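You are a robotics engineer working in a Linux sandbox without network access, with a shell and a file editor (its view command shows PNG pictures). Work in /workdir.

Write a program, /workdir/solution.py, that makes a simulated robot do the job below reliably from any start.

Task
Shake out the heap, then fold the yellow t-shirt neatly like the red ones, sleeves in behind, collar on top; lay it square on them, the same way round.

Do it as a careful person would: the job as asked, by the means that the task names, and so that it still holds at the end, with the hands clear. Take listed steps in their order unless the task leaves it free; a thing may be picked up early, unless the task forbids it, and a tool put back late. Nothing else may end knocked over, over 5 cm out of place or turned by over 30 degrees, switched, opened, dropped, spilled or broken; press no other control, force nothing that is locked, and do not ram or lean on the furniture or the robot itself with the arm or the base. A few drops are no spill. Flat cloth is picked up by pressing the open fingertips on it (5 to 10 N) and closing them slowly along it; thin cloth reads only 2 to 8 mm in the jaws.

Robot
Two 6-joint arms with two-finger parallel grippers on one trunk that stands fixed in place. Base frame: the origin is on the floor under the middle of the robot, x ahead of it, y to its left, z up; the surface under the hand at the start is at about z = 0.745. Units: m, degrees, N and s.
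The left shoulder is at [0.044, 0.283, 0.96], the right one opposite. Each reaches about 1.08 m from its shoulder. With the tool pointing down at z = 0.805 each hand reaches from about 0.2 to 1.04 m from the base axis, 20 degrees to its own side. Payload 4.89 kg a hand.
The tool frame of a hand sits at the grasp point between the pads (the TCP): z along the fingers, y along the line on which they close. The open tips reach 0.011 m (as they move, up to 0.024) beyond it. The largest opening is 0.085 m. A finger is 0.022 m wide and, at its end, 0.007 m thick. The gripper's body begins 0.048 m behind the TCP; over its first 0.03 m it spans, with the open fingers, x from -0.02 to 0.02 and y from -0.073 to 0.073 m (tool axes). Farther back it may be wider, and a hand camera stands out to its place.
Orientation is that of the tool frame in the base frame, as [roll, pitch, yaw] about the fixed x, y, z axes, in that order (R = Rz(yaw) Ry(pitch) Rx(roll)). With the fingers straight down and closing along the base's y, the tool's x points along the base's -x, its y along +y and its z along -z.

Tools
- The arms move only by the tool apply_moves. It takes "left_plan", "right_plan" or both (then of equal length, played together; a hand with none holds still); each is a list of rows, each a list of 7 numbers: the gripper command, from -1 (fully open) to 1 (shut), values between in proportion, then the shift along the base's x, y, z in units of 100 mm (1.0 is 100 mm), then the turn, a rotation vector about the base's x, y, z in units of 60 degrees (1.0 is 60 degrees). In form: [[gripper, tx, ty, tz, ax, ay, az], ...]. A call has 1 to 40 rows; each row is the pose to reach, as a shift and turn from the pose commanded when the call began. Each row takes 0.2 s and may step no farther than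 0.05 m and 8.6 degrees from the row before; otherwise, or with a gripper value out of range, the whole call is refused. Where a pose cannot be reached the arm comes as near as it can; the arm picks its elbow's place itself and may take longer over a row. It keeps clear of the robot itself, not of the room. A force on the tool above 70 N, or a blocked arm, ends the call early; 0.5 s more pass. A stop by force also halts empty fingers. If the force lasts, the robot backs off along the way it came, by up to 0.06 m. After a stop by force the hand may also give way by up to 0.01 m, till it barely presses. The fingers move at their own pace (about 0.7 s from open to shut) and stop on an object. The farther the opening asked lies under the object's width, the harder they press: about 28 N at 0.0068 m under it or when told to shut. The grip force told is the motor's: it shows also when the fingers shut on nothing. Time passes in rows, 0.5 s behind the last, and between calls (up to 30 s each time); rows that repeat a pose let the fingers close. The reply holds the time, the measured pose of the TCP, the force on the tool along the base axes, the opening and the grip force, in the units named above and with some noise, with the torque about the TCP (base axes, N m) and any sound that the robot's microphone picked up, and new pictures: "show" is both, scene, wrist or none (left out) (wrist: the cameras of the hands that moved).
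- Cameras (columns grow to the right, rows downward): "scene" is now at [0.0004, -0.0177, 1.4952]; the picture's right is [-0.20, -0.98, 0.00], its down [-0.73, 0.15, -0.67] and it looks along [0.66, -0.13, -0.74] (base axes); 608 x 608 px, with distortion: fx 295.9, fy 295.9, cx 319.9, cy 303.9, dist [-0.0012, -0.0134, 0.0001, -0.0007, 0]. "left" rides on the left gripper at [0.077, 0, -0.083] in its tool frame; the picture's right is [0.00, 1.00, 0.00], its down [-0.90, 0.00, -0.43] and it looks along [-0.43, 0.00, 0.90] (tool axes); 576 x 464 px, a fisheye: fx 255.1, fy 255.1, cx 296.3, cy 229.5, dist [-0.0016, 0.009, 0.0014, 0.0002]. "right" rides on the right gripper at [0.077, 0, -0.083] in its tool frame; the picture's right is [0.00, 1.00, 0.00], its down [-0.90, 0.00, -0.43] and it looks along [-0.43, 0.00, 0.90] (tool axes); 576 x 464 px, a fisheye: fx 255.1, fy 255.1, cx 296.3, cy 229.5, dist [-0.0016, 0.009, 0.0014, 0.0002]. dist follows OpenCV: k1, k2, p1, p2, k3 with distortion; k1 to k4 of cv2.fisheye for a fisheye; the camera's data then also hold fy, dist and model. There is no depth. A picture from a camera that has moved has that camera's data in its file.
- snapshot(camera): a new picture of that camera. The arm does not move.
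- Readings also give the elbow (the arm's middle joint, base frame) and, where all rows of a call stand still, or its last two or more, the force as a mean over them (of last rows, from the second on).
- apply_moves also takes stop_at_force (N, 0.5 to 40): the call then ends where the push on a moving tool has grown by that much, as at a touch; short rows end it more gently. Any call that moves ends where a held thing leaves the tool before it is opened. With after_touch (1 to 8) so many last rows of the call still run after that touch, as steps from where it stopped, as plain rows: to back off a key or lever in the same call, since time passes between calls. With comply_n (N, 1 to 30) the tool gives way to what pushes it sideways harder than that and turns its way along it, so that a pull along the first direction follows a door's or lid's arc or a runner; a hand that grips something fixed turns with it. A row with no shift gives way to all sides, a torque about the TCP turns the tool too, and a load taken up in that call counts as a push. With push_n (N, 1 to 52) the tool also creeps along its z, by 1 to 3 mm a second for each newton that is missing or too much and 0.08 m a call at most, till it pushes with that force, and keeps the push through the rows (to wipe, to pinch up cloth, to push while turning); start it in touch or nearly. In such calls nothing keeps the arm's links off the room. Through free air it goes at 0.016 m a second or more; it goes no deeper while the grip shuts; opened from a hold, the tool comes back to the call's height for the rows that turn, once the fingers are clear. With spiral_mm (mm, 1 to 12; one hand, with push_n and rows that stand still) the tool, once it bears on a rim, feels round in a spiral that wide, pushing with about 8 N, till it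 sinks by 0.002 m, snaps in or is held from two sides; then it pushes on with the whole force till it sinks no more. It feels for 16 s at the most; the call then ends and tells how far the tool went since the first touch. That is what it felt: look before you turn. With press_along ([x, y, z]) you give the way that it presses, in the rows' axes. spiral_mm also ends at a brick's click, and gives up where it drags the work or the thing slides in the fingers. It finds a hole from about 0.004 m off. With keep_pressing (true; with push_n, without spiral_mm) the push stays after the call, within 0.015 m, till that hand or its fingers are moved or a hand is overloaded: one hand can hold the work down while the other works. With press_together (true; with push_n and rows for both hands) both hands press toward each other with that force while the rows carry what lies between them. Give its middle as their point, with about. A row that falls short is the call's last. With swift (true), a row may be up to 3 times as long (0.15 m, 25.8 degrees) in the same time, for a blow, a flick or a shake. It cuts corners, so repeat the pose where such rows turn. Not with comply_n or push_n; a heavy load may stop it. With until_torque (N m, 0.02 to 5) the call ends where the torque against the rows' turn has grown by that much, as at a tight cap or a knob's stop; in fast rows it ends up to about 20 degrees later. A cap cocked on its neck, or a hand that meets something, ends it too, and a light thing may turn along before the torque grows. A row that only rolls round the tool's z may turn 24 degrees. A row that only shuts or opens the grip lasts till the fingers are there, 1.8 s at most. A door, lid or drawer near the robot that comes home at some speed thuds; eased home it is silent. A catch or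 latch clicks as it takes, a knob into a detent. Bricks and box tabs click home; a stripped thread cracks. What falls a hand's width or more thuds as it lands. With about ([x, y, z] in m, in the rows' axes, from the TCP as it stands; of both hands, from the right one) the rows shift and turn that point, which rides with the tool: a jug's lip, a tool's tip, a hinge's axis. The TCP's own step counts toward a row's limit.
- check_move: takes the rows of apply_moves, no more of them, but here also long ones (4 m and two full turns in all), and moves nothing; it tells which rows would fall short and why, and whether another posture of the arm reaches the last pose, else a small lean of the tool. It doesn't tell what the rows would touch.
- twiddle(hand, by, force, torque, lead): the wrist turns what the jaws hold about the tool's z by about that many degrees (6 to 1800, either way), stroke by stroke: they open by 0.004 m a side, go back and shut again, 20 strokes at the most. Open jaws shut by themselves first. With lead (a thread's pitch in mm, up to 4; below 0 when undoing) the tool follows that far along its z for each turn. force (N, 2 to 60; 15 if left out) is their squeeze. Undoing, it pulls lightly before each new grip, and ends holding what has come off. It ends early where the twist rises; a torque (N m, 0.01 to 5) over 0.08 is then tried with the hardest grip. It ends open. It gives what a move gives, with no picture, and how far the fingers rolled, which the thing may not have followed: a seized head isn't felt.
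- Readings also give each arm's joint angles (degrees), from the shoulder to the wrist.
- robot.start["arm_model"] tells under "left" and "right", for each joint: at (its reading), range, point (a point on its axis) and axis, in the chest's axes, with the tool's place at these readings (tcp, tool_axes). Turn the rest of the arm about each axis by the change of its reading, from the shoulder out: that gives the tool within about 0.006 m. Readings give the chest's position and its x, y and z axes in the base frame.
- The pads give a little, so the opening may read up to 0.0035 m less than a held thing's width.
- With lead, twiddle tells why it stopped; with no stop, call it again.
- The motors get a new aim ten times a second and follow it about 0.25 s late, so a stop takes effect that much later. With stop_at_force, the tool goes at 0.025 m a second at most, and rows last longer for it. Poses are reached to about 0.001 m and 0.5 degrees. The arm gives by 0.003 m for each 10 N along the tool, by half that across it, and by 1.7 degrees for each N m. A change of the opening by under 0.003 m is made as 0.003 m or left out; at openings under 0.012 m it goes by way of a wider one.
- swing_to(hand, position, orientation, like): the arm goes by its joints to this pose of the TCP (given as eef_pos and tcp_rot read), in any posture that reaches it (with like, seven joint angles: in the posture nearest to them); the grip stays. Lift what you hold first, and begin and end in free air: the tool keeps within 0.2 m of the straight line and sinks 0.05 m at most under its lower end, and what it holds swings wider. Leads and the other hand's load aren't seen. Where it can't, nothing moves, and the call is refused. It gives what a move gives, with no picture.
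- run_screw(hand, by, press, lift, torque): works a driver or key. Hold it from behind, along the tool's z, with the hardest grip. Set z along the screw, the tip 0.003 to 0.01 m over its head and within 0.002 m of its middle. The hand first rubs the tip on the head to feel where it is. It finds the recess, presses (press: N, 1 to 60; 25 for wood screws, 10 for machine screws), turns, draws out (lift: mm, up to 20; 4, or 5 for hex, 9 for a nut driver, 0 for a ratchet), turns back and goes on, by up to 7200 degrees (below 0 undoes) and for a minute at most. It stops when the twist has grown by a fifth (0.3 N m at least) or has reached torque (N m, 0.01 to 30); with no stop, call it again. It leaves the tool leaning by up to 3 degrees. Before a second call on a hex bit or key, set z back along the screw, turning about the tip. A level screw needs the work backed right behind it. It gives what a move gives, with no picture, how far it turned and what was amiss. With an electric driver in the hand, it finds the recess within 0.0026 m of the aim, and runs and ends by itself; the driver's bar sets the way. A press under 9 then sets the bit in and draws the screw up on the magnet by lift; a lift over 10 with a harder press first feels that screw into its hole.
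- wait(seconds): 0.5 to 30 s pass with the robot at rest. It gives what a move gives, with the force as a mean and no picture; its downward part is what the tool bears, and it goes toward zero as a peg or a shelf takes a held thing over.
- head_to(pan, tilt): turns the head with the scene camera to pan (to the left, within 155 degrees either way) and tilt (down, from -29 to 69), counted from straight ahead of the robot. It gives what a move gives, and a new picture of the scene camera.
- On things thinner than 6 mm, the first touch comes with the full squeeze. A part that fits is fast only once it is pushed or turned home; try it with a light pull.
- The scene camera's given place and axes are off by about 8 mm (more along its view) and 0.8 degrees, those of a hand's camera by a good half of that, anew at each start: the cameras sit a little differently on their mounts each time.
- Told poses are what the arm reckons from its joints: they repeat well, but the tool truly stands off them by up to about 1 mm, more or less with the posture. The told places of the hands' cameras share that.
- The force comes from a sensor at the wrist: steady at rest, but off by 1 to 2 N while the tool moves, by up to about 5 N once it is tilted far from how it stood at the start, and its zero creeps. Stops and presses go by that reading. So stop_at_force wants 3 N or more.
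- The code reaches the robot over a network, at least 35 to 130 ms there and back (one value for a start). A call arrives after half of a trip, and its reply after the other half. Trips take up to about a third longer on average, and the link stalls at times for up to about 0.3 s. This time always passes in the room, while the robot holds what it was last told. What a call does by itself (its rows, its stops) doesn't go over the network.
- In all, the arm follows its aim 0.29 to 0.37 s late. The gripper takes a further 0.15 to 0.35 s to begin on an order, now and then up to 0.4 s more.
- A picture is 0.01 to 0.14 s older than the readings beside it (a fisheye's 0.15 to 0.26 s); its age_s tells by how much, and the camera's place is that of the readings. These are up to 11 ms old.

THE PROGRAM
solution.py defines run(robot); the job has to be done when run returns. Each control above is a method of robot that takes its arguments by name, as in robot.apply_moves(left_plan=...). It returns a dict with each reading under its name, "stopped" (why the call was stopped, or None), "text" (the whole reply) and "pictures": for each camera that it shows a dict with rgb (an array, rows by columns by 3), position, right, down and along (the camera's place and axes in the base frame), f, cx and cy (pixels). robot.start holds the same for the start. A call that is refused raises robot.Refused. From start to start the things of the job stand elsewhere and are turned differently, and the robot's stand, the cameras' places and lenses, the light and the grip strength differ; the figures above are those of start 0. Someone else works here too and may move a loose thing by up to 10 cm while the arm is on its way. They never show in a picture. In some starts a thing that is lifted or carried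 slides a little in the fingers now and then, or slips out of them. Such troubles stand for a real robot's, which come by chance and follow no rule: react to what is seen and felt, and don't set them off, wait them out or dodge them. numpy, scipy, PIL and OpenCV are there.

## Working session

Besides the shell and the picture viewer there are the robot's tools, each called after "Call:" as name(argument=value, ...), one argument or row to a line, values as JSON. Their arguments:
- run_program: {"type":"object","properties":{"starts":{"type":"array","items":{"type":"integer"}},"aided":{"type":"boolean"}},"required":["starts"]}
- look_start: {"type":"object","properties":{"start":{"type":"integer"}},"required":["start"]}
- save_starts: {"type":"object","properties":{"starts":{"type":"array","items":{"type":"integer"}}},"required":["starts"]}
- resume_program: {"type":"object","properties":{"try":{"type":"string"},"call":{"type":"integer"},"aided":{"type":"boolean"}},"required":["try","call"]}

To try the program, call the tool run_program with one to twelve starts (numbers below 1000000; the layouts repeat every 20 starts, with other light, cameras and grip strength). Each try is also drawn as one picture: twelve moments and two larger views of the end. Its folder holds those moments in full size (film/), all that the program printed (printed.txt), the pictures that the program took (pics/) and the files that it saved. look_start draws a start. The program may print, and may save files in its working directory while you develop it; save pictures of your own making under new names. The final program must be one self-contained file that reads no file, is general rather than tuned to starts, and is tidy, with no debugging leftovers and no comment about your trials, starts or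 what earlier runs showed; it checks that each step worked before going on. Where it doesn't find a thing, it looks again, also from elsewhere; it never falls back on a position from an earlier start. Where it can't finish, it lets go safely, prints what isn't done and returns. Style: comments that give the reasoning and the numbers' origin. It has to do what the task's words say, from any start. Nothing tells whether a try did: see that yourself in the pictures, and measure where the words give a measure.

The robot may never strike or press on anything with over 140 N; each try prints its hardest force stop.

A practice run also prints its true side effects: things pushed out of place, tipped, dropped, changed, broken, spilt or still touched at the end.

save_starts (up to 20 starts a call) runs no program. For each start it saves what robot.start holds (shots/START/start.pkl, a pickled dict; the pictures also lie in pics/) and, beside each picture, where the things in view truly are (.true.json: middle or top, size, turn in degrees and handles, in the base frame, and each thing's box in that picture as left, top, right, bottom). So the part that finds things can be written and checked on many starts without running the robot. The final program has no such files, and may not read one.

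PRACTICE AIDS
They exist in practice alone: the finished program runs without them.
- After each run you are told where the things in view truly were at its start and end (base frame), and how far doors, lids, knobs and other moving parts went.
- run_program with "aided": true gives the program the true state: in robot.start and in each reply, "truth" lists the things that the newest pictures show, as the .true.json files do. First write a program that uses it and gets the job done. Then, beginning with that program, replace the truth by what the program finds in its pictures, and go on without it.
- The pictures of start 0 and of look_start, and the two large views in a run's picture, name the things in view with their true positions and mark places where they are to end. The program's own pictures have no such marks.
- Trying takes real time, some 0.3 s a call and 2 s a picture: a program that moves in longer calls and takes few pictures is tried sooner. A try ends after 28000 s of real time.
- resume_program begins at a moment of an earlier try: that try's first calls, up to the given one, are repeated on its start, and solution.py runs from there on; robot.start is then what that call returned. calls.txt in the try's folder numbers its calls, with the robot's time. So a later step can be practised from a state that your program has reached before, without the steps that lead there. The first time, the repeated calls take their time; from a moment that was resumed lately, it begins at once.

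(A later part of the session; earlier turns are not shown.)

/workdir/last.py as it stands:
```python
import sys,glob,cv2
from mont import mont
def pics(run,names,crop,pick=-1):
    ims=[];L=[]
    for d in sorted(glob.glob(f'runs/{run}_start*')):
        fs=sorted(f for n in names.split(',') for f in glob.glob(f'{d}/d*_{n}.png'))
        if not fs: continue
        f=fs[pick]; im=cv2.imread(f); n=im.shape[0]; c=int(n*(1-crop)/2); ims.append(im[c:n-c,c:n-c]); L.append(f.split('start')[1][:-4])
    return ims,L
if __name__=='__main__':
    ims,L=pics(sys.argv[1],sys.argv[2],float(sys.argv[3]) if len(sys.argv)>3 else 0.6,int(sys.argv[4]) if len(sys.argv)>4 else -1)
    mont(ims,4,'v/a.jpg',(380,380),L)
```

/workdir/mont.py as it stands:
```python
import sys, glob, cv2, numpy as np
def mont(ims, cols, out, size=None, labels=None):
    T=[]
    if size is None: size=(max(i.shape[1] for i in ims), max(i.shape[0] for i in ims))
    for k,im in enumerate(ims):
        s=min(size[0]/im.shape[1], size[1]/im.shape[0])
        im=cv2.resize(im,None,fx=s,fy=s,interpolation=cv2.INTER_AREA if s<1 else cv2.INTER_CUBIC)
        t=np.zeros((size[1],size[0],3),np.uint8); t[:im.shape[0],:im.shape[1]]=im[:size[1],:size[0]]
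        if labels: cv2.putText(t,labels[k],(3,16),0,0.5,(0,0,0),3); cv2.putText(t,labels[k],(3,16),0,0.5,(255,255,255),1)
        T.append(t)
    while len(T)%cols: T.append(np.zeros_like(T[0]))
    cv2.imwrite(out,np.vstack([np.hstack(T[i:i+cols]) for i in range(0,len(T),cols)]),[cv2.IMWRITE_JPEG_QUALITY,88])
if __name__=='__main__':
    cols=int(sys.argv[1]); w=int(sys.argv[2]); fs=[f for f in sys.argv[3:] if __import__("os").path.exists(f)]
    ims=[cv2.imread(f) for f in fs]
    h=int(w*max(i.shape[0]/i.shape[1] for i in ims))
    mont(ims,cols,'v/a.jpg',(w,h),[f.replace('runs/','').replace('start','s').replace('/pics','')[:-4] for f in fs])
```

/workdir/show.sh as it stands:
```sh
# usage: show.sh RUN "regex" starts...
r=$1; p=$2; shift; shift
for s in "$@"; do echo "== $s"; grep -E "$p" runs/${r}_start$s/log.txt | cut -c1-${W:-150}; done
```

Call:
run_program(
  starts=[1061,1062,1063,1064,1066,1069,1072,1075,1076,1077,1078,1079],
)

```text
start 1061: the program ran to its end; ended at 561 s after 203 calls; force stops 0; side effects: none; picture: runs/049_start1061/film.png
truly, at the start (base frame, m): yellow t-shirt middle [0.79, 0.119, 0.777], its own corners (two of the hem, then the upper outer ends) [[0.768, 0.175, 0.746], [0.817, 0.126, 0.746], [0.784, 0.012, 0.749], [0.756, 0.09, 0.746]], the middle of its top edge [0.758, 0.103, 0.804], 18% lying open; folded red t-shirt middle [0.675, -0.451, 0.776], turned -103.0 degrees; folded red t-shirt middle [0.685, -0.453, 0.755], turned -105.0 degrees
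truly, at the end (base frame, m): yellow t-shirt middle [0.664, -0.444, 0.798], its own corners (two of the hem, then the upper outer ends) [[0.786, -0.456, 0.792], [0.752, -0.559, 0.793], [0.645, -0.526, 0.799], [0.696, -0.365, 0.8]], the middle of its top edge [0.767, -0.472, 0.793], 28% lying open; folded red t-shirt middle [0.668, -0.437, 0.776], turned -107.0 degrees; folded red t-shirt middle [0.674, -0.449, 0.755], turned -108.0 degrees
truly, parts that move: white mailer left inner wall turns from 90 (shut) to 0 (open) degrees: 0 at the start, 0 to 0 on the way, 0 at the end
Setback in fetch_pile: the shirt is not folded neatly
The yellow shirt lies folded on the pile.

start 1062: the program ran to its end; ended at 905 s after 337 calls; force stops 0; side effects: child tee is still touched; picture: runs/049_start1062/film.png
truly, at the start (base frame, m): yellow t-shirt middle [0.743, -0.102, 0.777], its own corners (two of the hem, then the upper outer ends) [[0.712, -0.05, 0.746], [0.768, -0.091, 0.746], [0.753, -0.209, 0.749], [0.713, -0.136, 0.746]], the middle of its top edge [0.713, -0.123, 0.804], 18% lying open; folded red t-shirt middle [0.666, -0.529, 0.776], turned -116.0 degrees; folded red t-shirt middle [0.676, -0.524, 0.755], turned -118.0 degrees
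truly, at the end (base frame, m): yellow t-shirt middle [0.636, -0.141, 0.751], its own corners (two of the hem, then the upper outer ends) [[0.891, 0.0, 0.762], [0.877, -0.292, 0.757], [0.49, -0.299, 0.76], [0.567, -0.004, 0.746]], the middle of its top edge [0.417, -0.147, 0.747], 86% lying open; green shorts middle [1.051, -0.085, 0.776], its own corners (two of the hem, then the upper outer ends) [[1.088, -0.116, 0.746], [1.125, -0.019, 0.747], [0.934, -0.02, 0.747], [1.009, -0.139, 0.747]], the middle of its top edge [0.95, -0.172, 0.746], 22% lying open; folded red t-shirt middle [0.658, -0.517, 0.776], turned -121.0 degrees; folded red t-shirt middle [0.664, -0.521, 0.755], turned -122.0 degrees
truly, parts that move: white mailer left inner wall turns from 90 (shut) to 0 (open) degrees: 0 at the start, 0 to 0 on the way, 0 at the end
Setback in pat_flat: the shirt does not lie square on the pile
Setback in lay_flat: the hem does not show
cut short

start 1063: the program ran to its end; ended at 277 s after 100 calls; force stops 0; side effects: none; picture: runs/049_start1063/film.png
truly, at the start (base frame, m): yellow t-shirt middle [0.736, -0.114, 0.777], its own corners (two of the hem, then the upper outer ends) [[0.697, -0.067, 0.746], [0.759, -0.098, 0.746], [0.765, -0.216, 0.749], [0.713, -0.152, 0.746]], the middle of its top edge [0.711, -0.139, 0.804], 18% lying open
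truly, at the end (base frame, m): yellow t-shirt middle [0.614, -0.587, 0.798], its own corners (two of the hem, then the upper outer ends) [[0.718, -0.513, 0.79], [0.737, -0.578, 0.8], [0.662, -0.65, 0.796], [0.589, -0.534, 0.799]], the middle of its top edge [0.713, -0.539, 0.793], 27% lying open; folded red t-shirt middle [0.61, -0.584, 0.776], turned -68.0 degrees; folded red t-shirt middle [0.621, -0.583, 0.755], turned -69.0 degrees
truly, parts that move: white mailer left inner wall turns from 90 (shut) to 0 (open) degrees: 0 at the start, 0 to 0 on the way, 0 at the end
The yellow shirt lies folded on the pile.

start 1064: the program ran to its end; ended at 282 s after 99 calls; force stops 0; side effects: none; picture: runs/049_start1064/film.png
truly, at the start (base frame, m): yellow t-shirt middle [0.601, -0.05, 0.777], its own corners (two of the hem, then the upper outer ends) [[0.591, 0.01, 0.746], [0.628, -0.048, 0.746], [0.574, -0.153, 0.748], [0.561, -0.072, 0.746]], the middle of its top edge [0.566, -0.059, 0.804], 18% lying open; switch base leaflet middle [0.879, 0.362, 1.213], turned -90.0 degrees
truly, at the end (base frame, m): yellow t-shirt middle [0.468, -0.563, 0.798], its own corners (two of the hem, then the upper outer ends) [[0.593, -0.589, 0.797], [0.553, -0.662, 0.791], [0.428, -0.637, 0.799], [0.481, -0.544, 0.791]], the middle of its top edge [0.565, -0.61, 0.803], 28% lying open; folded red t-shirt middle [0.474, -0.557, 0.776], turned -118.0 degrees; folded red t-shirt middle [0.477, -0.563, 0.755], turned -119.0 degrees
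truly, parts that move: white mailer left inner wall turns from 90 (shut) to 0 (open) degrees: 0 at the start, 0 to 0 on the way, 0 at the end
The yellow shirt lies folded on the pile.

start 1066: the program ran to its end; ended at 273 s after 101 calls; force stops 0; side effects: none; picture: runs/049_start1066/film.png
truly, at the start (base frame, m): yellow t-shirt middle [0.724, 0.041, 0.777], its own corners (two of the hem, then the upper outer ends) [[0.718, 0.102, 0.746], [0.751, 0.041, 0.746], [0.688, -0.059, 0.748], [0.682, 0.023, 0.746]], the middle of its top edge [0.688, 0.035, 0.804], 18% lying open
truly, at the end (base frame, m): yellow t-shirt middle [0.654, -0.472, 0.797], its own corners (two of the hem, then the upper outer ends) [[0.77, -0.409, 0.792], [0.785, -0.493, 0.797], [0.666, -0.55, 0.798], [0.662, -0.421, 0.796]], the middle of its top edge [0.761, -0.454, 0.793], 28% lying open; folded red t-shirt middle [0.655, -0.472, 0.776], turned -81.0 degrees; folded red t-shirt middle [0.667, -0.468, 0.755], turned -83.0 degrees
truly, parts that move: white mailer left inner wall turns from 90 (shut) to 0 (open) degrees: 0 at the start, 0 to 0 on the way, 0 at the end
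The yellow shirt lies folded on the pile.

start 1069: the program ran to its end; ended at 901 s after 327 calls; force stops 1, the hardest at 76 N; side effects: child tee is still touched; picture: runs/049_start1069/film.png
truly, at the start (base frame, m): yellow t-shirt middle [0.771, -0.343, 0.777], its own corners (two of the hem, then the upper outer ends) [[0.77, -0.282, 0.746], [0.799, -0.345, 0.746], [0.729, -0.441, 0.749], [0.729, -0.358, 0.746]], the middle of its top edge [0.735, -0.347, 0.804], 18% lying open
truly, at the end (base frame, m): yellow t-shirt middle [0.545, -0.402, 0.754], its own corners (two of the hem, then the upper outer ends) [[0.737, -0.228, 0.748], [0.73, -0.548, 0.747], [0.514, -0.661, 0.752], [0.483, -0.167, 0.753]], the middle of its top edge [0.564, -0.418, 0.752], 60% lying open; folded red t-shirt middle [0.709, -0.842, 0.755], turned -64.0 degrees; folded red t-shirt middle [0.703, -0.851, 0.776], turned -62.0 degrees; green shorts middle [1.102, -0.335, 0.775], its own corners (two of the hem, then the upper outer ends) [[1.138, -0.366, 0.746], [1.175, -0.269, 0.747], [0.984, -0.27, 0.747], [1.06, -0.389, 0.747]], the middle of its top edge [1.002, -0.421, 0.746], 22% lying open
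truly, parts that move: white mailer left inner wall turns from 90 (shut) to 0 (open) degrees: 0 at the start, 0 to 0 on the way, 0 at the end
Setback in fetch_pile: the shirt is not folded neatly
Setback in fetch_pile: the shirt is not folded neatly
Setback in shake_out: a pinch caught too little cloth
While letting go: stopped in row 3 (left hand): the force on the tool passed its limit at 76 N (the readings are from after the stop); the commanded pose is now the measured one
cut short

start 1072: the program ran to its end; ended at 289 s after 102 calls; force stops 0; side effects: none; picture: runs/049_start1072/film.png
truly, at the start (base frame, m): yellow t-shirt middle [0.541, -0.096, 0.777], its own corners (two of the hem, then the upper outer ends) [[0.509, -0.044, 0.746], [0.565, -0.084, 0.746], [0.552, -0.202, 0.748], [0.511, -0.13, 0.746]], the middle of its top edge [0.511, -0.117, 0.804], 18% lying open; switch base leaflet middle [0.829, 0.312, 1.213], turned -90.0 degrees; green shorts middle [0.851, -0.086, 0.776], its own corners (two of the hem, then the upper outer ends) [[0.888, -0.117, 0.746], [0.925, -0.02, 0.747], [0.734, -0.02, 0.747], [0.809, -0.139, 0.747]], the middle of its top edge [0.75, -0.172, 0.746], 22% lying open
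truly, at the end (base frame, m): yellow t-shirt middle [0.392, -0.603, 0.797], its own corners (two of the hem, then the upper outer ends) [[0.523, -0.62, 0.787], [0.482, -0.704, 0.795], [0.368, -0.667, 0.795], [0.394, -0.55, 0.795]], the middle of its top edge [0.495, -0.64, 0.8], 28% lying open; folded red t-shirt middle [0.397, -0.599, 0.776], turned -112.0 degrees; folded red t-shirt middle [0.404, -0.605, 0.755], turned -113.0 degrees
truly, parts that move: white mailer left inner wall turns from 90 (shut) to 0 (open) degrees: 0 at the start, 0 to 0 on the way, 0 at the end
The yellow shirt lies folded on the pile.

start 1075: the program ran to its end; ended at 291 s after 102 calls; force stops 0; side effects: none; picture: runs/049_start1075/film.png
truly, at the start (base frame, m): yellow t-shirt middle [0.744, -0.054, 0.777], its own corners (two of the hem, then the upper outer ends) [[0.708, -0.004, 0.746], [0.767, -0.041, 0.746], [0.763, -0.159, 0.749], [0.717, -0.091, 0.746]], the middle of its top edge [0.716, -0.077, 0.804], 18% lying open
truly, at the end (base frame, m): yellow t-shirt middle [0.671, -0.613, 0.797], its own corners (two of the hem, then the upper outer ends) [[0.816, -0.604, 0.787], [0.767, -0.685, 0.797], [0.644, -0.718, 0.8], [0.729, -0.56, 0.797]], the middle of its top edge [0.772, -0.645, 0.794], 29% lying open; folded red t-shirt middle [0.669, -0.608, 0.776], turned -111.0 degrees; folded red t-shirt middle [0.674, -0.618, 0.755], turned -111.0 degrees
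truly, parts that move: white mailer left inner wall turns from 90 (shut) to 0 (open) degrees: 0 at the start, 0 to 0 on the way, 0 at the end
The yellow shirt lies folded on the pile.

start 1076: the program ran to its end; ended at 306 s after 99 calls; force stops 0; side effects: none; picture: runs/049_start1076/film.png
truly, at the start (base frame, m): yellow t-shirt middle [0.75, 0.051, 0.777], its own corners (two of the hem, then the upper outer ends) [[0.695, 0.077, 0.746], [0.764, 0.075, 0.746], [0.819, -0.03, 0.749], [0.745, 0.006, 0.746]], the middle of its top edge [0.738, 0.018, 0.804], 18% lying open; switch base leaflet middle [0.648, 0.524, 1.213], turned -45.0 degrees
truly, at the end (base frame, m): yellow t-shirt middle [0.968, -0.364, 0.795], its own corners (two of the hem, then the upper outer ends) [[0.99, -0.237, 0.792], [1.115, -0.325, 0.747], [1.014, -0.356, 0.791], [0.904, -0.328, 0.803]], the middle of its top edge [1.02, -0.269, 0.793], 29% lying open; folded red t-shirt middle [0.953, -0.353, 0.776], turned -27.0 degrees; folded red t-shirt middle [0.964, -0.336, 0.755], turned -28.0 degrees
truly, parts that move: white mailer left inner wall turns from 90 (shut) to 0 (open) degrees: 0 at the start, 0 to 0 on the way, 0 at the end
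The yellow shirt lies folded on the pile.

start 1077: the program ran to its end; ended at 638 s after 242 calls; force stops 0; side effects: none; picture: runs/049_start1077/film.png
truly, at the start (base frame, m): yellow t-shirt middle [0.747, -0.134, 0.777], its own corners (two of the hem, then the upper outer ends) [[0.738, -0.074, 0.746], [0.774, -0.133, 0.746], [0.717, -0.237, 0.748], [0.706, -0.155, 0.746]], the middle of its top edge [0.712, -0.142, 0.804], 18% lying open
truly, at the end (base frame, m): yellow t-shirt middle [0.588, -0.622, 0.797], its own corners (two of the hem, then the upper outer ends) [[0.728, -0.608, 0.796], [0.707, -0.709, 0.792], [0.586, -0.679, 0.798], [0.612, -0.543, 0.803]], the middle of its top edge [0.687, -0.65, 0.793], 29% lying open; folded red t-shirt middle [0.591, -0.615, 0.776], turned -100.0 degrees; folded red t-shirt middle [0.6, -0.629, 0.755], turned -101.0 degrees
truly, parts that move: white mailer left inner wall turns from 90 (shut) to 0 (open) degrees: 0 at the start, 0 to 0 on the way, 0 at the end
Setback in pat_flat: the shirt does not lie square on the pile
The yellow shirt lies folded on the pile.

start 1078: the program ran to its end; ended at 302 s after 104 calls; force stops 0; side effects: none; picture: runs/049_start1078/film.png
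truly, at the start (base frame, m): yellow t-shirt middle [0.739, 0.029, 0.777], its own corners (two of the hem, then the upper outer ends) [[0.679, 0.039, 0.746], [0.746, 0.055, 0.746], [0.826, -0.032, 0.749], [0.745, -0.016, 0.746]], the middle of its top edge [0.735, -0.007, 0.804], 18% lying open; switch base leaflet middle [0.648, 0.524, 1.213], turned -45.0 degrees
truly, at the end (base frame, m): yellow t-shirt middle [0.927, -0.389, 0.797], its own corners (two of the hem, then the upper outer ends) [[1.016, -0.348, 0.796], [1.055, -0.41, 0.794], [0.95, -0.406, 0.791], [0.906, -0.308, 0.801]], the middle of its top edge [1.036, -0.347, 0.788], 27% lying open; folded red t-shirt middle [0.919, -0.373, 0.776], turned -67.0 degrees; folded red t-shirt middle [0.934, -0.374, 0.755], turned -66.0 degrees
truly, parts that move: white mailer left inner wall turns from 90 (shut) to 0 (open) degrees: 0 at the start, 0 to 0 on the way, 0 at the end
The yellow shirt lies folded on the pile.

start 1079: the program ran to its end; ended at 281 s after 100 calls; force stops 0; side effects: none; picture: runs/049_start1079/film.png
truly, at the start (base frame, m): yellow t-shirt middle [0.741, 0.004, 0.777], its own corners (two of the hem, then the upper outer ends) [[0.726, 0.063, 0.746], [0.768, 0.008, 0.746], [0.721, -0.101, 0.749], [0.703, -0.02, 0.746]], the middle of its top edge [0.706, -0.008, 0.804], 18% lying open
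truly, at the end (base frame, m): yellow t-shirt middle [0.664, -0.483, 0.797], its own corners (two of the hem, then the upper outer ends) [[0.782, -0.425, 0.797], [0.802, -0.545, 0.804], [0.67, -0.572, 0.797], [0.677, -0.501, 0.791]], the middle of its top edge [0.764, -0.445, 0.796], 29% lying open; folded red t-shirt middle [0.676, -0.48, 0.776], turned -83.0 degrees; folded red t-shirt middle [0.689, -0.477, 0.755], turned -85.0 degrees
truly, parts that move: white mailer left inner wall turns from 90 (shut) to 0 (open) degrees: 0 at the start, 0 to 0 on the way, 0 at the end
The yellow shirt lies folded on the pile.
```

```bash
cd /workdir && W=200 sh show.sh 049 "STEP (fetch|carry|square|return|pat)|SETBACK|packet|slide|tracked|  off|landing|  tow|^pile|strip" 1061 1062 1063 1069 1076 1077; python3 last.py 049 final 0.8
```

```text
== 1061
pile [0.679, -0.447] [0.969, -0.247] [0.21, 0.231] [0.007, -0.059]
pile [0.671, -0.453] [0.966, -0.258] [0.208, 0.231] [0.007, -0.061]
strip [0.951, -0.002] [-1.0, -0.029] [0.193, 0.497] [0.18, 0.198, 0.2, 0.198, 0.194, 0.186, 0.188, 0.184] 0.101
STEP fetch_pile 171.4
packet [0.836, 0.024] 10.722 [0.249, 0.226] out 0.018 fill 0.864 print [-0.01, -0.049]
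SETBACK fetch_pile Spoilt('the shirt is not folded neatly')
strip [0.952, 0.004] [-0.998, -0.058] [0.197, 0.495] [0.185, 0.195, 0.208, 0.203, 0.197, 0.194, 0.192, 0.189] 0.105
STEP fetch_pile 456.1
packet [0.82, -0.004] 17.743 [0.206, 0.232] out 0.007 fill 0.974 print [0.01, -0.046]
pile [0.673, -0.451] [0.971, -0.241] [0.208, 0.23] [0.009, -0.059]
  slide ['right'] [-0.011, 0.099] 0.011 [-2.89, -11.647] {}
STEP carry 474.6
packet [0.821, -0.0] 17.554 [0.205, 0.231] out 0.008 fill 0.977 print [0.009, -0.046]
pile [0.658, -0.341] [0.973, -0.231] [0.21, 0.232] [0.011, -0.059]
  landing [0.0, 0.0] 0.0 slant 0.0
STEP square_up 502.8
tracked [0.658, -0.341] [0.973, -0.231]
packet [0.66, -0.345] 0.857 [0.213, 0.232] out 0.01 fill 0.981 print [0.01, -0.058]
  off 0.008 [-0.004, 0.002]
STEP return_pile 507.8
tracked [0.658, -0.341] [0.973, -0.231]
  slide ['right'] [0.015, -0.111] 0.0 [-5.769, -24.325] {}
tracked [0.67, -0.448] [0.967, -0.256]
STEP pat_flat 524.1
tracked [0.67, -0.448] [0.967, -0.256]
packet [0.665, -0.444] -2.952 [0.214, 0.235] out 0.007 fill 0.975 print [0.009, -0.057]
  off 0.013 [0.003, -0.005]
== 1062
pile [0.66, -0.534] [0.884, -0.468] [0.211, 0.234] [0.008, -0.06]
pile [0.672, -0.528] [0.887, -0.461] [0.21, 0.233] [0.008, -0.061]
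strip [0.899, -0.134] [-1.0, -0.014] [0.206, 0.498] [0.208, 0.216, 0.22, 0.214, 0.206, 0.198, 0.196, 0.192] 0.11
STEP fetch_pile 172.6
packet [0.767, -0.136] 29.165 [0.215, 0.229] out 0.002 fill 0.982 print [0.004, -0.04]
pile [0.662, -0.529] [0.891, -0.453] [0.209, 0.233] [0.01, -0.059]
  slide ['right'] [0.015, 0.124] 0.0 [0.0, 0.0] {}
STEP carry 192.4
packet [0.767, -0.136] 28.39 [0.214, 0.228] out 0.002 fill 0.983 print [0.005, -0.04]
pile [0.672, -0.4] [0.891, -0.454] [0.209, 0.232] [0.009, -0.059]
  landing [0.0, 0.0] 0.0 slant 30.0
STEP square_up 223.0
tracked [0.672, -0.4] [0.891, -0.454]
packet [0.672, -0.394] -0.079 [0.224, 0.237] out 0.005 fill 0.966 print [-0.005, -0.058]
  off 0.013 [0.005, -0.003]
STEP return_pile 228.2
tracked [0.672, -0.4] [0.891, -0.454]
  slide ['right'] [-0.01, -0.129] 0.0 [-11.345, -22.278] {}
tracked [0.654, -0.523] [0.891, -0.454]
STEP pat_flat 241.7
tracked [0.653, -0.52] [0.891, -0.454]
packet [0.651, -0.509] -5.516 [0.224, 0.239] out 0.005 fill 0.962 print [-0.004, -0.056]
  off 0.027 [0.009, -0.007]
SETBACK pat_flat Spoilt('the shirt does not lie square on the pile')
SETBACK lay_flat Spoilt('the hem does not show')
== 1063
pile [0.625, -0.586] [0.904, 0.427] [0.206, 0.227] [0.006, -0.06]
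pile [0.631, -0.58] [0.902, 0.431] [0.205, 0.224] [0.006, -0.059]
strip [0.887, -0.164] [-1.0, -0.015] [0.189, 0.488] [0.2, 0.2, 0.2, 0.196, 0.188, 0.18, 0.178, 0.176] 0.101
STEP fetch_pile 176.7
packet [0.769, -0.172] -20.736 [0.199, 0.23] out 0.005 fill 0.986 print [0.01, -0.052]
pile [0.625, -0.587] [0.897, 0.442] [0.203, 0.225] [0.008, -0.058]
  slide ['right'] [-0.091, 0.15] 0.0 [-0.0, 0.0] {}
STEP carry 194.6
packet [0.771, -0.17] -21.579 [0.2, 0.231] out 0.005 fill 0.985 print [0.009, -0.052]
pile [0.522, -0.439] [0.889, 0.458] [0.204, 0.223] [0.006, -0.057]
  landing [0.0, 0.0] -0.0 slant 0.0
STEP square_up 223.7
tracked [0.531, -0.435] [0.901, 0.434]
packet [0.534, -0.435] 2.221 [0.199, 0.231] out 0.01 fill 0.973 print [0.009, -0.058]
  off 0.009 [-0.001, 0.002]
STEP return_pile 228.6
tracked [0.531, -0.435] [0.901, 0.434]
  slide ['right'] [0.093, -0.153] 0.0 [10.862, -22.517] {}
tracked [0.625, -0.583] [0.941, 0.338]
STEP pat_flat 242.8
tracked [0.625, -0.583] [0.941, 0.338]
packet [0.616, -0.586] -0.057 [0.198, 0.23] out 0.011 fill 0.983 print [0.009, -0.057]
  off 0.012 [-0.0, -0.01]
== 1069
pile [0.699, -0.851] [0.899, 0.437] [0.207, 0.227] [0.006, -0.06]
pile [0.704, -0.852] [0.901, 0.435] [0.203, 0.226] [0.009, -0.058]
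strip [0.921, -0.32] [-0.994, -0.107] [0.203, 0.481] [0.201, 0.211, 0.215, 0.212, 0.207, 0.198, 0.194, 0.189] 0.109
strip [0.966, -0.317] [-0.995, -0.102] [0.2, 0.482] [0.199, 0.21, 0.211, 0.21, 0.206, 0.195, 0.192, 0.187] 0.108
STEP fetch_pile 240.4
packet [0.762, -0.336] -17.728 [0.216, 0.241] out 0.005 fill 0.894 print [0.011, -0.041]
SETBACK fetch_pile Spoilt('the shirt is not folded neatly')
strip [0.937, -0.318] [-0.993, -0.119] [0.197, 0.479] [0.205, 0.212, 0.204, 0.205, 0.199, 0.192, 0.19, 0.19] 0.108
STEP fetch_pile 547.9
packet [0.73, -0.348] -30.433 [0.229, 0.227] out 0.006 fill 0.913 print [0.003, -0.042]
SETBACK fetch_pile Spoilt('the shirt is not folded neatly')
SETBACK shake_out Setback('a pinch caught too little cloth')
== 1076
pile [0.964, -0.345] [0.465, 0.885] [0.213, 0.229] [0.004, -0.059]
pile [0.972, -0.354] [0.456, 0.89] [0.209, 0.231] [0.007, -0.058]
strip [0.898, 0.099] [-0.704, -0.71] [0.199, 0.492] [0.2, 0.208, 0.21, 0.208, 0.2, 0.192, 0.188, 0.184] 0.106
STEP fetch_pile 199.3
packet [0.791, -0.007] -15.569 [0.211, 0.23] out 0.002 fill 0.988 print [0.007, -0.05]
pile [0.969, -0.353] [0.461, 0.887] [0.21, 0.229] [0.005, -0.057]
  slide ['right'] [-0.061, 0.066] 0.651 [31.057, -16.138] {'rroll': (0.7, 2)}
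STEP carry 219.7
packet [0.79, -0.005] -15.754 [0.211, 0.231] out 0.002 fill 0.986 print [0.007, -0.05]
pile [0.889, -0.281] [0.423, 0.906] [0.221, 0.228] [0.013, -0.058]
  landing [0.0, 0.0] 0.0 slant 0.0
STEP square_up 250.4
tracked [0.89, -0.277] [0.399, 0.917]
packet [0.9, -0.281] 0.196 [0.219, 0.229] out 0.011 fill 0.951 print [0.014, -0.057]
  off 0.015 [-0.01, 0.001]
STEP return_pile 255.4
tracked [0.89, -0.277] [0.399, 0.917]
  slide ['right'] [0.078, -0.075] 0.0 [22.922, -9.98] {}
tracked [0.962, -0.353] [0.493, 0.87]
STEP pat_flat 269.2
tracked [0.96, -0.357] [0.493, 0.87]
packet [0.967, -0.361] 0.018 [0.207, 0.23] out 0.005 fill 0.984 print [0.005, -0.055]
  off 0.01 [-0.008, 0.0]
== 1077
pile [0.639, -0.628] [0.998, -0.058] [0.21, 0.23] [0.005, -0.06]
pile [0.635, -0.629] [0.998, -0.056] [0.209, 0.231] [0.008, -0.061]
strip [0.904, -0.196] [-1.0, -0.027] [0.196, 0.499] [0.19, 0.202, 0.206, 0.203, 0.197, 0.19, 0.189, 0.184] 0.104
STEP fetch_pile 167.4
packet [0.768, -0.196] 6.05 [0.201, 0.237] out 0.002 fill 0.981 print [-0.001, -0.057]
pile [0.633, -0.633] [0.999, -0.04] [0.208, 0.232] [0.009, -0.059]
  slide ['right'] [-0.064, 0.2] 0.0 [0.0, 0.0] {}
STEP carry 186.7
packet [0.77, -0.192] 4.253 [0.202, 0.237] out 0.002 fill 0.982 print [-0.002, -0.057]
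pile [0.55, -0.429] [0.999, -0.047] [0.209, 0.23] [0.008, -0.059]
  landing [0.0, 0.0] 0.0 slant 0.0
STEP square_up 214.7
tracked [0.55, -0.431] [0.999, -0.047]
packet [0.556, -0.436] 0.975 [0.206, 0.245] out 0.003 fill 0.979 print [0.003, -0.07]
  off 0.014 [-0.004, 0.006]
STEP return_pile 218.8
tracked [0.55, -0.431] [0.999, -0.047]
  slide ['right'] [0.083, -0.202] 0.0 [-1.175, -24.972] {}
tracked [0.625, -0.632] [0.997, -0.073]
STEP pat_flat 234.6
tracked [0.625, -0.632] [0.997, -0.073]
packet [0.613, -0.632] -4.877 [0.204, 0.246] out 0.002 fill 0.983 print [0.002, -0.069]
  off 0.027 [-0.0, -0.012]
SETBACK pat_flat Spoilt('the shirt does not lie square on the pile')
strip [0.899, -0.198] [-1.0, -0.016] [0.201, 0.493] [0.19, 0.204, 0.212, 0.208, 0.202, 0.196, 0.194, 0.188] 0.107
STEP fetch_pile 534.1
packet [0.768, -0.2] 4.403 [0.212, 0.234] out 0.006 fill 0.987 print [0.005, -0.055]
pile [0.609, -0.626] [0.993, -0.118] [0.207, 0.231] [0.01, -0.06]
  slide ['right'] [-0.047, 0.2] 0.0 [0.0, 0.0] {}
STEP carry 553.1
packet [0.771, -0.197] 8.189 [0.213, 0.236] out 0.004 fill 0.987 print [0.007, -0.056]
pile [0.539, -0.421] [0.994, -0.111] [0.208, 0.23] [0.008, -0.059]
  landing [0.0, 0.0] -0.0 slant 0.0
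STEP square_up 582.9
tracked [0.541, -0.421] [0.994, -0.111]
packet [0.55, -0.424] -2.307 [0.215, 0.243] out 0.006 fill 0.974 print [0.002, -0.069]
  off 0.019 [-0.002, 0.009]
STEP return_pile 587.1
tracked [0.541, -0.421] [0.994, -0.111]
  slide ['right'] [0.068, -0.204] 0.0 [-2.784, -24.844] {}
tracked [0.601, -0.627] [0.994, -0.111]
STEP pat_flat 604.4
tracked [0.599, -0.625] [0.991, -0.137]
packet [0.592, -0.621] -6.258 [0.214, 0.245] out 0.005 fill 0.974 print [0.002, -0.068]
  off 0.025 [0.003, -0.008]
```

View /workdir/v/a.jpg

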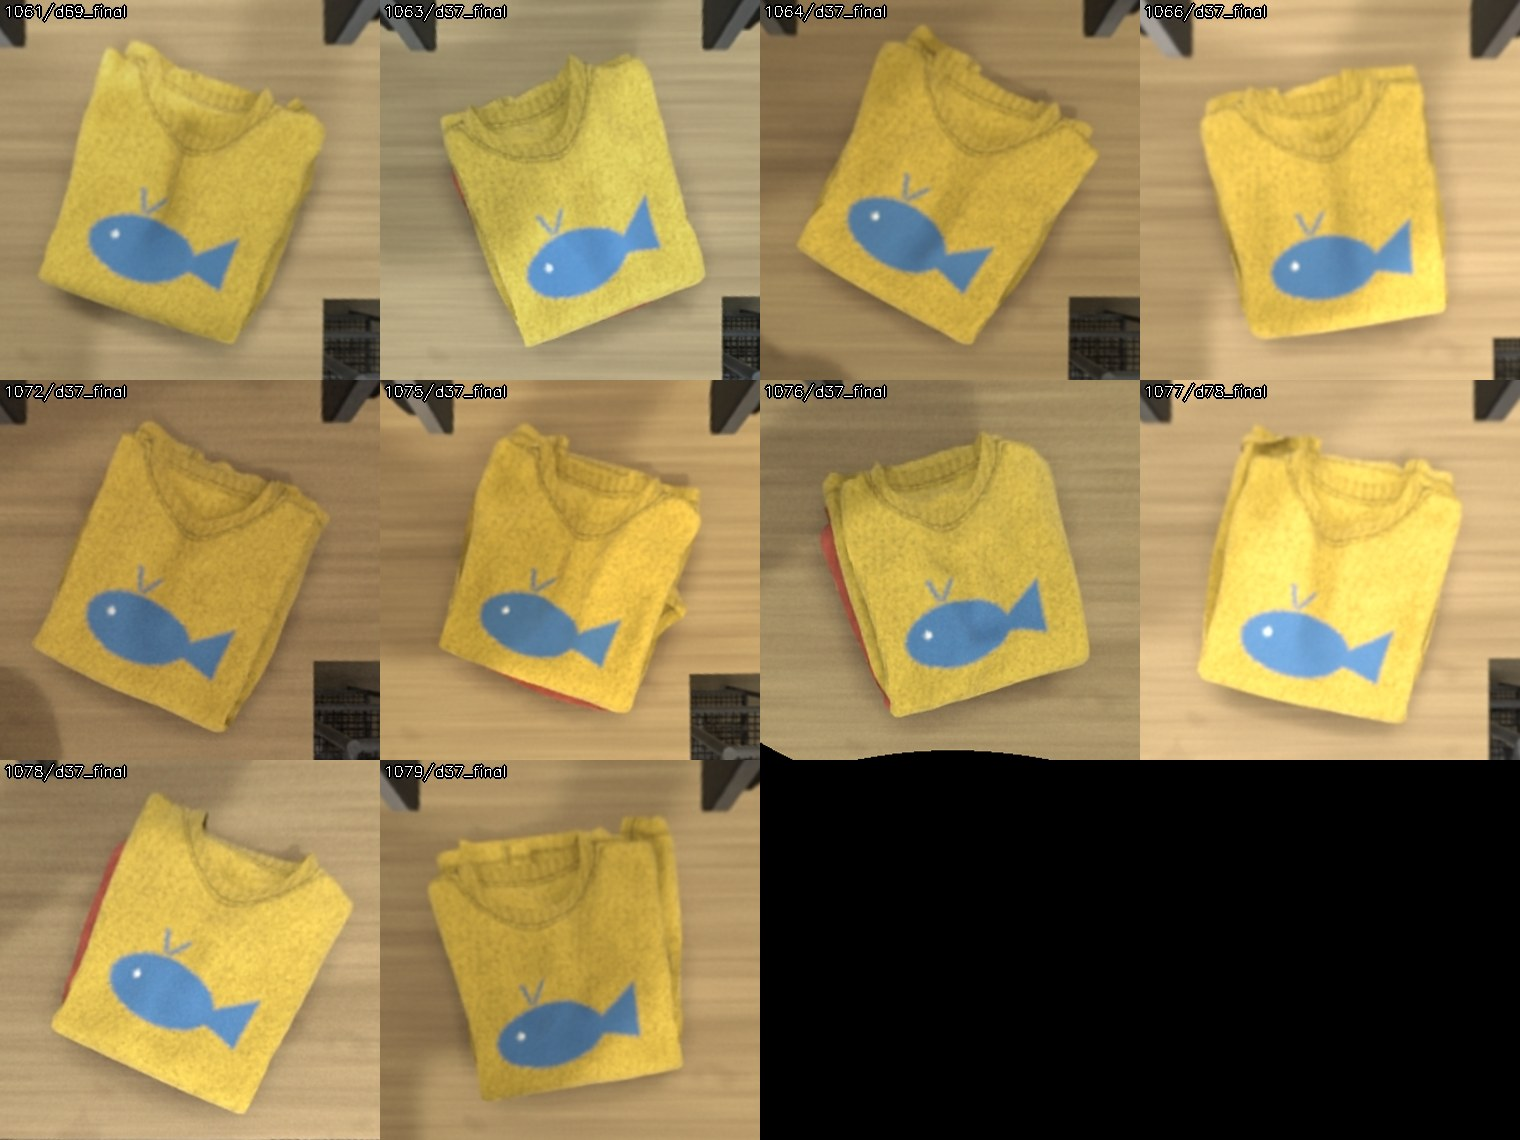

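```bash
cd /workdir && ls runs/049_start1069/d*.png | xargs -n1 basename | tr '\n' ' '; echo; ls runs/049_start1061/d*.png | xargs -n1 basename | head -40 | tr '\n' ' '; cat seq.py; awk '/STEP fold_in_half/,/SETBACK/' runs/049_start1069/log.txt | cut -c1-220 | head -90
```

```text
d01_pile.png d02_pile.png d03_shake_out.png d04_aim.png d05_left.png d06_aim.png d07_left.png d08_shake_out.png d09_lay_flat.png d10_aim.png d11_aim.png d12_lay_flat.png d13_fold_left_side.png d14_fold_left_side.png d15_aim.png d16_aim.png d17_fold_left_side.png d18_fold_right_side.png d19_aim.png d20_fold_right_side.png d21_aim.png d22_fold_right_side.png d23_fold_in_half.png d24_aim.png d25_fold_in_half.png d26_aim.png d27_aim.png d28_hem.png d29_hem.png d30_fetch_pile.png d31_shake_out.png d32_aim.png d33_left.png d34_left.png d35_aim.png d36_left.png d37_shake_out.png d38_aim.png d39_left.png d40_aim.png d41_left.png d42_aim.png d43_shake_out.png d44_lay_flat.png d45_aim.png d46_aim.png d47_lay_flat.png d48_fold_left_side.png d49_fold_left_side.png d50_aim.png d51_aim.png d52_fold_left_side.png d53_fold_right_side.png d54_aim.png d55_fold_right_side.png d56_aim.png d57_fold_right_side.png d58_fold_in_half.png d59_aim.png d60_aim.png d61_hem.png d62_hem.png d63_fetch_pile.png d64_shake_out.png d65_aim.png d66_left.png d67_aim.png d68_shake_out.png d69_aim.png d70_left.png d71_left.png d72_aim.png d73_left.png d74_aim.png d75_shake_out.png d76_aim.png d77_left.png d78_aim.png d79_left.png d80_aim.png d81_shake_out.png d82_aim.png d83_left.png d84_aim.png d85_left.png d86_aim.png d87_shake_out.png d88_lay_flat.png d89_aim.png d90_aim.png 
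d01_pile.png d02_pile.png d03_shake_out.png d04_aim.png d05_left.png d06_aim.png d07_left.png d08_shake_out.png d09_lay_flat.png d10_aim.png d11_aim.png d12_lay_flat.png d13_fold_left_side.png d14_fold_left_side.png d15_aim.png d16_aim.png d17_fold_left_side.png d18_fold_right_side.png d19_aim.png d20_aim.png d21_fold_right_side.png d22_fold_in_half.png d23_aim.png d24_aim.png d25_hem.png d26_hem.png d27_fetch_pile.png d28_shake_out.png d29_aim.png d30_left.png d31_aim.png d32_left.png d33_aim.png d34_shake_out.png d35_aim.png d36_left.png d37_aim.png d38_left.png d39_aim.png d40_shake_out.png import glob,cv2,re,sys,numpy as np
from mont import mont
ims=[];L=[]
run,pat=sys.argv[1],sys.argv[2]
for s in sys.argv[3:]:
    s,first=s.split(':'); first=int(first)
    fs=sorted(glob.glob(f'runs/{run}_start{s}/d*.png'),key=lambda f:int(f.split('/d')[1].split('_')[0]))
    for f in fs:
        n=int(f.split('/d')[1].split('_')[0]); im=cv2.imread(f); m=im.shape[0]
        if n>=first and re.search(pat,f.split('/')[-1]) and m>400:
            ims.append(im[int(m*.08):int(m*.85),int(m*.1):int(m*.9)]); L.append(f[14:-4])
mont(ims,8,'v/a.jpg',(240,230),L)
STEP fold_in_half 193.9
strip [0.921, -0.32] [-0.994, -0.107] [0.203, 0.481] [0.201, 0.211, 0.215, 0.212, 0.207, 0.198, 0.194, 0.189] 0.109
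  choice 0.043 0.0 ['right'] {} skew 0.0
   mv69 t=197.1 r=1001 12 ('r', [0.9055, -0.3217, 0.8442], [0, 0], [-0.1, -0.2, 0.6], 0.036)  
  aim [-0.001, -0.0]
   mv70 t=198.3 r=1003 2 ('r', [0.9048, -0.3218, 0.7996], [0, 0], [-0.3, -0.3, 0.8], 0.036)  
   mv71 t=200.5 r=1014 2 ('r', [0.9045, -0.3222, 0.7706], [0, 0], [-0.3, -0.2, 4.1], 0.036)  
   mv72 t=201.5 r=1020 1 ('r', [0.9046, -0.3222, 0.7704], [0, 0], [-0.8, -0.3, 6.4], 0.036)  
   mv73 t=207.2 r=1058 1 ('r', [0.9049, -0.3221, 0.772], [0, 0], [-1.0, -0.4, 7.9], 0.006)  
   mv74 t=209.3 r=1074 3 ('r', [0.9384, -0.3182, 0.7751], [0, 0], [-0.7, -0.4, 0.8], 0.0036)  
   mv75 t=211.1 r=1090 1 ('r', [0.9384, -0.3182, 0.7751], [0, 0], [-0.4, -0.3, 0.7], 0.0245)  
   mv76 t=212.2 r=1103 2 ('r', [0.9861, -0.3123, 0.7892], [16, 0], [0.2, -0.4, 0.2], 0.0245)  
   mv77 t=216.7 r=1128 18 ('l', [0.6062, -0.0614, 1.0939], [0, 0], [-0.6, -0.2, 0.6], 0.0852) ('r', [0.7343, -0.3156, 1.1441], [0, 0], [0.0, -0.1, 0.1], 0.0852)  
strip [0.966, -0.317] [-0.995, -0.102] [0.2, 0.482] [0.199, 0.21, 0.211, 0.21, 0.206, 0.195, 0.192, 0.187] 0.108
  choice 0.203 0.016 ['left', 'right'] {} skew 0.0
   mv78 t=221.5 r=1138 16 ('l', [0.5143, -0.2825, 0.845], [1, -5], [0.1, -0.1, 0.6], 0.0403) ('r', [0.534, -0.4373, 0.845], [-1, 5], [0.2, 0.3, 0.9], 0.0401)  
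  aim [-0.003, -0.004]
  aim [0.004, 0.0]
   mv79 t=222.6 r=1139 1 ('l', [0.5116, -0.2869, 0.8014], [1, -5], [0.2, 0.2, 0.7], 0.0403) ('r', [0.5378, -0.4373, 0.8012], [-1, 5], [-0.4, -0.4, 0.6], 0.0401)  
   mv80 t=224.6 r=1152 2 ('l', [0.5118, -0.287, 0.7723], [1, -5], [-1.3, -0.3, 4.4], 0.0403) ('r', [0.5377, -0.4374, 0.7723], [-1, 5], [-0.7, 0.2, 5.2], 0.0401)  
   mv81 t=230.4 r=1229 1 ('l', [0.5128, -0.2869, 0.7735], [1, -5], [0.8, -1.0, 5.2], 0.0036) ('r', [0.5387, -0.4371, 0.7737], [-1, 5], [0.5, 0.3, 7.9], 0.0043)  
  pull 0.105 0.057 [array([ 30.31088913, -17.5       ]), array([0., 0.])]
   mv82 t=235.4 r=1282 18 ('l', [0.7275, -0.2577, 0.8843], [12, -22], [0.5, 0.2, -0.1], 0.0029) ('r', [0.7491, -0.4126, 0.8837], [0, 0], [-0.4, 0.0, 0.2], 0.0043)  
  hem [(np.float64(-0.008), True), (np.float64(-0.008), True), (np.float64(-0.007), True)] 0.006 True -0.0
  hem [(np.float64(-0.004), True), (np.float64(-0.001), True), (np.float64(0.0), True)] -0.003 True -0.0
   mv83 t=237.3 r=1304 5 ('l', [0.7814, -0.2477, 0.7874], [12, -22], [0.9, -0.4, 1.0], 0.0029) ('r', [0.8014, -0.4035, 0.7897], [0, 0], [0.0, -0.5, 2.6], 0.0043)  
   mv84 t=239.0 r=1328 1 ('l', [0.781, -0.2477, 0.7932], [12, -22], [0.7, 0.4, -0.2], 0.0221) ('r', [0.801, -0.4036, 0.7889], [0, 0], [-0.1, -0.3, 1.1], 0.0223)  
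   mv85 t=240.4 r=1353 3 ('l', [0.8441, -0.2379, 0.8066], [17, -30], [0.5, 0.3, -0.8], 0.0221) ('r', [0.8654, -0.3971, 0.8042], [0, 0], [-0.2, -0.2, 0.2], 0.0223)  
STEP fetch_pile 240.4
   mv86 t=245.2 r=1404 20 ('l', [0.604, -0.059, 1.094], [6, -6], [0.0, 0.1, 0.7], 0.0852) ('r', [0.7698, -0.3416, 1.144], [0, 0], [0.0, -0.6, 0.3], 0.0852)  
packet [0.762, -0.336] -17.728 [0.216, 0.241] out 0.005 fill 0.894 print [0.011, -0.041]
SETBACK fetch_pile Spoilt('the shirt is not folded neatly')
STEP fold_in_half 524.0
strip [0.937, -0.318] [-0.993, -0.119] [0.197, 0.479] [0.205, 0.212, 0.204, 0.205, 0.199, 0.192, 0.19, 0.19] 0.108
  choice 0.258 0.078 ['left', 'right'] {} skew 0.0
   mv190 t=529.2 r=2840 16 ('l', [0.4961, -0.2918, 0.8436], [1, -5], [0.2, 0.3, 0.5], 0.0401) ('r', [0.5071, -0.4476, 0.8438], [-1, 5], [0.3, -0.2, 0.3], 0.0396)  
  aim [-0.003, -0.002]
  aim [0.002, 0.0]
   mv191 t=530.2 r=2841 1 ('l', [0.4928, -0.2939, 0.7993], [1, -5], [0.4, 0.0, 0.2], 0.0401) ('r', [0.5094, -0.4479, 0.7993], [-1, 5], [0.4, 0.2, 0.3], 0.0396)  
   mv192 t=532.2 r=2846 2 ('l', [0.4933, -0.2942, 0.7716], [1, -5], [-0.8, 0.8, 5.4], 0.0401) ('r', [0.5091, -0.448, 0.7718], [-1, 5], [-0.7, 0.3, 5.4], 0.0401)  
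   mv193 t=538.0 r=2884 1 ('l', [0.4936, -0.294, 0.773], [1, -5], [1.7, -0.1, 6.6], 0.0029) ('r', [0.5103, -0.448, 0.7731], [-1, 5], [0.1, 0.8, 10.9], 0.0043)  
  pull 0.105 0.009 [array([ 21.65063509, -12.5       ]), array([0., 0.])]
   mv194 t=542.9 r=2915 16 ('l', [0.6997, -0.266, 0.8815], [11, -11], [0.1, 0.1, -0.3], 0.0024) ('r', [0.7221, -0.4199, 0.8827], [0, 0], [-0.5, 0.3, 0.3], 0.0043)  
  hem [(np.float64(-0.004), True), (np.float64(0.003), True), (np.float64(0.0), True)] -0.004 True 0.001
  hem [(np.float64(-0.002), True), (np.float64(-0.002), True), (np.float64(-0.003), True)] 0.014 True 0.001
   mv195 t=544.8 r=2926 5 ('l', [0.7522, -0.2669, 0.7863], [22, -12], [0.8, -0.2, 1.7], 0.0024) ('r', [0.7787, -0.4208, 0.7885], [0, 0], [-0.2, -0.3, 2.5], 0.0043)  
   mv196 t=546.4 r=2936 1 ('l', [0.752, -0.2671, 0.7938], [22, -12], [1.1, -0.6, 0.0], 0.0223) ('r', [0.7782, -0.4219, 0.7877], [0, 0], [0.1, 0.1, 1.2], 0.0223)  
   mv197 t=547.9 r=2943 3 ('l', [0.8134, -0.2576, 0.8067], [30, -17], [1.0, 0.1, -0.1], 0.0223) ('r', [0.8427, -0.4136, 0.8026], [0, 0], [-0.5, 0.1, 0.4], 0.0223)  
STEP fetch_pile 547.9
   mv198 t=552.8 r=2958 20 ('l', [0.6041, -0.0599, 1.093], [6, -6], [-0.8, 0.0, 0.6], 0.0852) ('r', [0.7412, -0.3452, 1.1433], [0, 0], [0.1, -0.1, 0.3], 0.0852)  
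packet [0.73, -0.348] -30.433 [0.229, 0.227] out 0.006 fill 0.913 print [0.003, -0.042]
SETBACK fetch_pile Spoilt('the shirt is not folded neatly')xargs: basename: terminated by signal 13
```

```bash
cd /workdir && python3 - <<'E'
import cv2,glob
from mont import mont
fs=['049_start1069/d25_fold_in_half','049_start1069/d28_hem','049_start1069/d29_hem','049_start1069/d30_fetch_pile','049_start1069/d58_fold_in_half','049_start1069/d61_hem','049_start1069/d62_hem','049_start1069/d63_fetch_pile','049_start1061/d22_fold_in_half','049_start1061/d25_hem','049_start1061/d26_hem','049_start1061/d27_fetch_pile']
ims=[]
for f in fs:
    im=cv2.imread('runs/'+f+'.png'); m=im.shape[0]
    if 'fetch' in f: im=im[int(m*.25):int(m*.75),int(m*.25):int(m*.75)]
    elif 'half' in f: im=im[int(m*.15):int(m*.85),int(m*.15):int(m*.85)]
    ims.append(im)
mont(ims,4,'v/a.jpg',(390,390),[f[9:] for f in fs])
E
awk '/STEP fold_in_half/,/SETBACK/' runs/049_start1061/log.txt | cut -c1-220 | head -22; grep -B8 -A3 "76 N" runs/049_start1069/log.txt | cut -c1-250
```

```text
STEP fold_in_half 148.9
strip [0.951, -0.002] [-1.0, -0.029] [0.193, 0.497] [0.18, 0.198, 0.2, 0.198, 0.194, 0.186, 0.188, 0.184] 0.101
  choice 0.104 0.0 ['left', 'right'] {} skew 0.0
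   mv54 t=153.8 r=878 16 ('l', [0.4865, 0.059, 0.844], [0, 0], [0.5, 0.4, 0.0], 0.0403) ('r', [0.4924, -0.0906, 0.8448], [0, 5], [0.1, 1.7, 0.4], 0.04)  
  aim [0.008, -0.006]
  aim [0.003, -0.001]
   mv55 t=155.1 r=880 2 ('l', [0.4942, 0.0533, 0.7994], [0, 0], [0.7, -0.1, 0.4], 0.0403) ('r', [0.4957, -0.0915, 0.8005], [0, 5], [-0.4, 0.8, 0.0], 0.04)  
   mv56 t=157.0 r=890 2 ('l', [0.4951, 0.0537, 0.7715], [0, 0], [0.5, -0.5, 5.7], 0.0409) ('r', [0.4958, -0.0914, 0.7718], [0, 5], [-0.5, 1.4, 4.7], 0.04)  
   mv57 t=162.8 r=941 1 ('l', [0.4963, 0.0532, 0.7732], [0, 0], [2.6, 0.6, 9.4], 0.0056) ('r', [0.4966, -0.0912, 0.7733], [0, 5], [-0.3, 0.6, 7.0], 0.0053)  
  pull 0 0.0 [array([8., 0.]), array([5.65685425, 5.65685425])]
   mv58 t=166.7 r=978 14 ('l', [0.832, 0.0639, 0.8762], [0, 0], [0.8, -0.8, -0.5], 0.0025) ('r', [0.8352, -0.083, 0.8773], [0, 8], [-0.1, 2.0, 0.0], 0.0045)  
  hem [(np.float64(-0.003), True), (np.float64(-0.004), True), (np.float64(-0.003), True)] 0.003 True 0.003
  hem [(np.float64(-0.009), True), (np.float64(-0.009), True), (np.float64(-0.018), True)] -0.005 True 0.003
   mv59 t=168.3 r=995 4 ('l', [0.8763, 0.0715, 0.7891], [8, 0], [-0.5, -0.6, 1.2], 0.0028) ('r', [0.8847, -0.0748, 0.7898], [0, 8], [-1.3, 1.7, 2.6], 0.0045)  
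   mv60 t=170.0 r=1015 1 ('l', [0.876, 0.0717, 0.7902], [8, 0], [0.3, 0.0, -0.8], 0.0216) ('r', [0.884, -0.0749, 0.7895], [0, 8], [-0.5, 1.6, 0.2], 0.0224)  
   mv61 t=171.4 r=1033 3 ('l', [0.9379, 0.074, 0.8049], [16, 0], [-0.4, 0.4, -0.4], 0.0216) ('r', [0.9447, -0.0742, 0.8036], [11, 11], [-0.2, 1.7, 0.4], 0.0224)  
STEP fetch_pile 171.4
   mv62 t=176.1 r=1063 19 ('l', [0.5936, 0.3468, 1.0923], [0, 0], [0.7, 0.0, 0.6], 0.0851) ('r', [0.7832, -0.0442, 1.1427], [11, 6], [0.1, 0.7, 0.0], 0.0851)  
packet [0.836, 0.024] 10.722 [0.249, 0.226] out 0.018 fill 0.864 print [-0.01, -0.049]
SETBACK fetch_pile Spoilt('the shirt is not folded neatly')
STEP fold_in_half 437.2
strip [0.952, 0.004] [-0.998, -0.058] [0.197, 0.495] [0.185, 0.195, 0.208, 0.203, 0.197, 0.194, 0.192, 0.189] 0.105
  choice 0.9 0.15 ['left'] {} skew 0.0
   mv210 t=587.0 r=3076 29 ('l', [0.6536, -0.3875, 0.8358], [0, -47], [0.2, 0.2, -1.6], 0.0365)  
  aim [-0.002, 0.004]
   mv211 t=588.0 r=3080 1 ('l', [0.6516, -0.3851, 0.7978], [-1, -40], [0.9, 0.7, -1.1], 0.0365)  
   mv212 t=589.9 r=3087 2 ('l', [0.6515, -0.3853, 0.7698], [-1, -40], [0.5, -0.5, 1.7], 0.0367)  
   mv213 t=590.9 r=3091 1 ('l', [0.6515, -0.3852, 0.7697], [-1, -40], [0.0, 0.0, 3.4], 0.0365)  
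   mv214 t=593.1 r=3099 1 ('l', [0.653, -0.3843, 0.7706], [-1, -40], [2.5, 1.0, 4.4], 0.0017)  
SETBACK shake_out Setback('a pinch caught too little cloth')
   mv215 t=594.3 r=3105 3 ('l', [0.6536, -0.3828, 0.7699], [-1, -45], [-1.8, 5.7, 6.4], 0.0017) ('r', [0.6967, -0.6175, 1.0155], [0, 0], [-0.3, 0.4, 0.5], 0.0041) stopped in row 3 (left hand): the force on the tool passed its limit at 76 N (the readi
   mv216 t=595.9 r=3114 1 ('l', [0.6543, -0.3835, 0.7743], [-1, -45], [1.0, 0.4, -1.9], 0.0396) ('r', [0.6969, -0.619, 1.0141], [0, 0], [0.0, -0.1, 0.2], 0.0401)  
   mv217 t=597.5 r=3117 4 ('l', [0.6535, -0.3833, 0.9203], [-1, -45], [1.5, 0.2, -1.6], 0.0396) ('r', [0.6962, -0.6187, 1.0138], [0, 0], [-0.2, -0.2, 0.4], 0.0401)  
STEP shake_out 597.5
```

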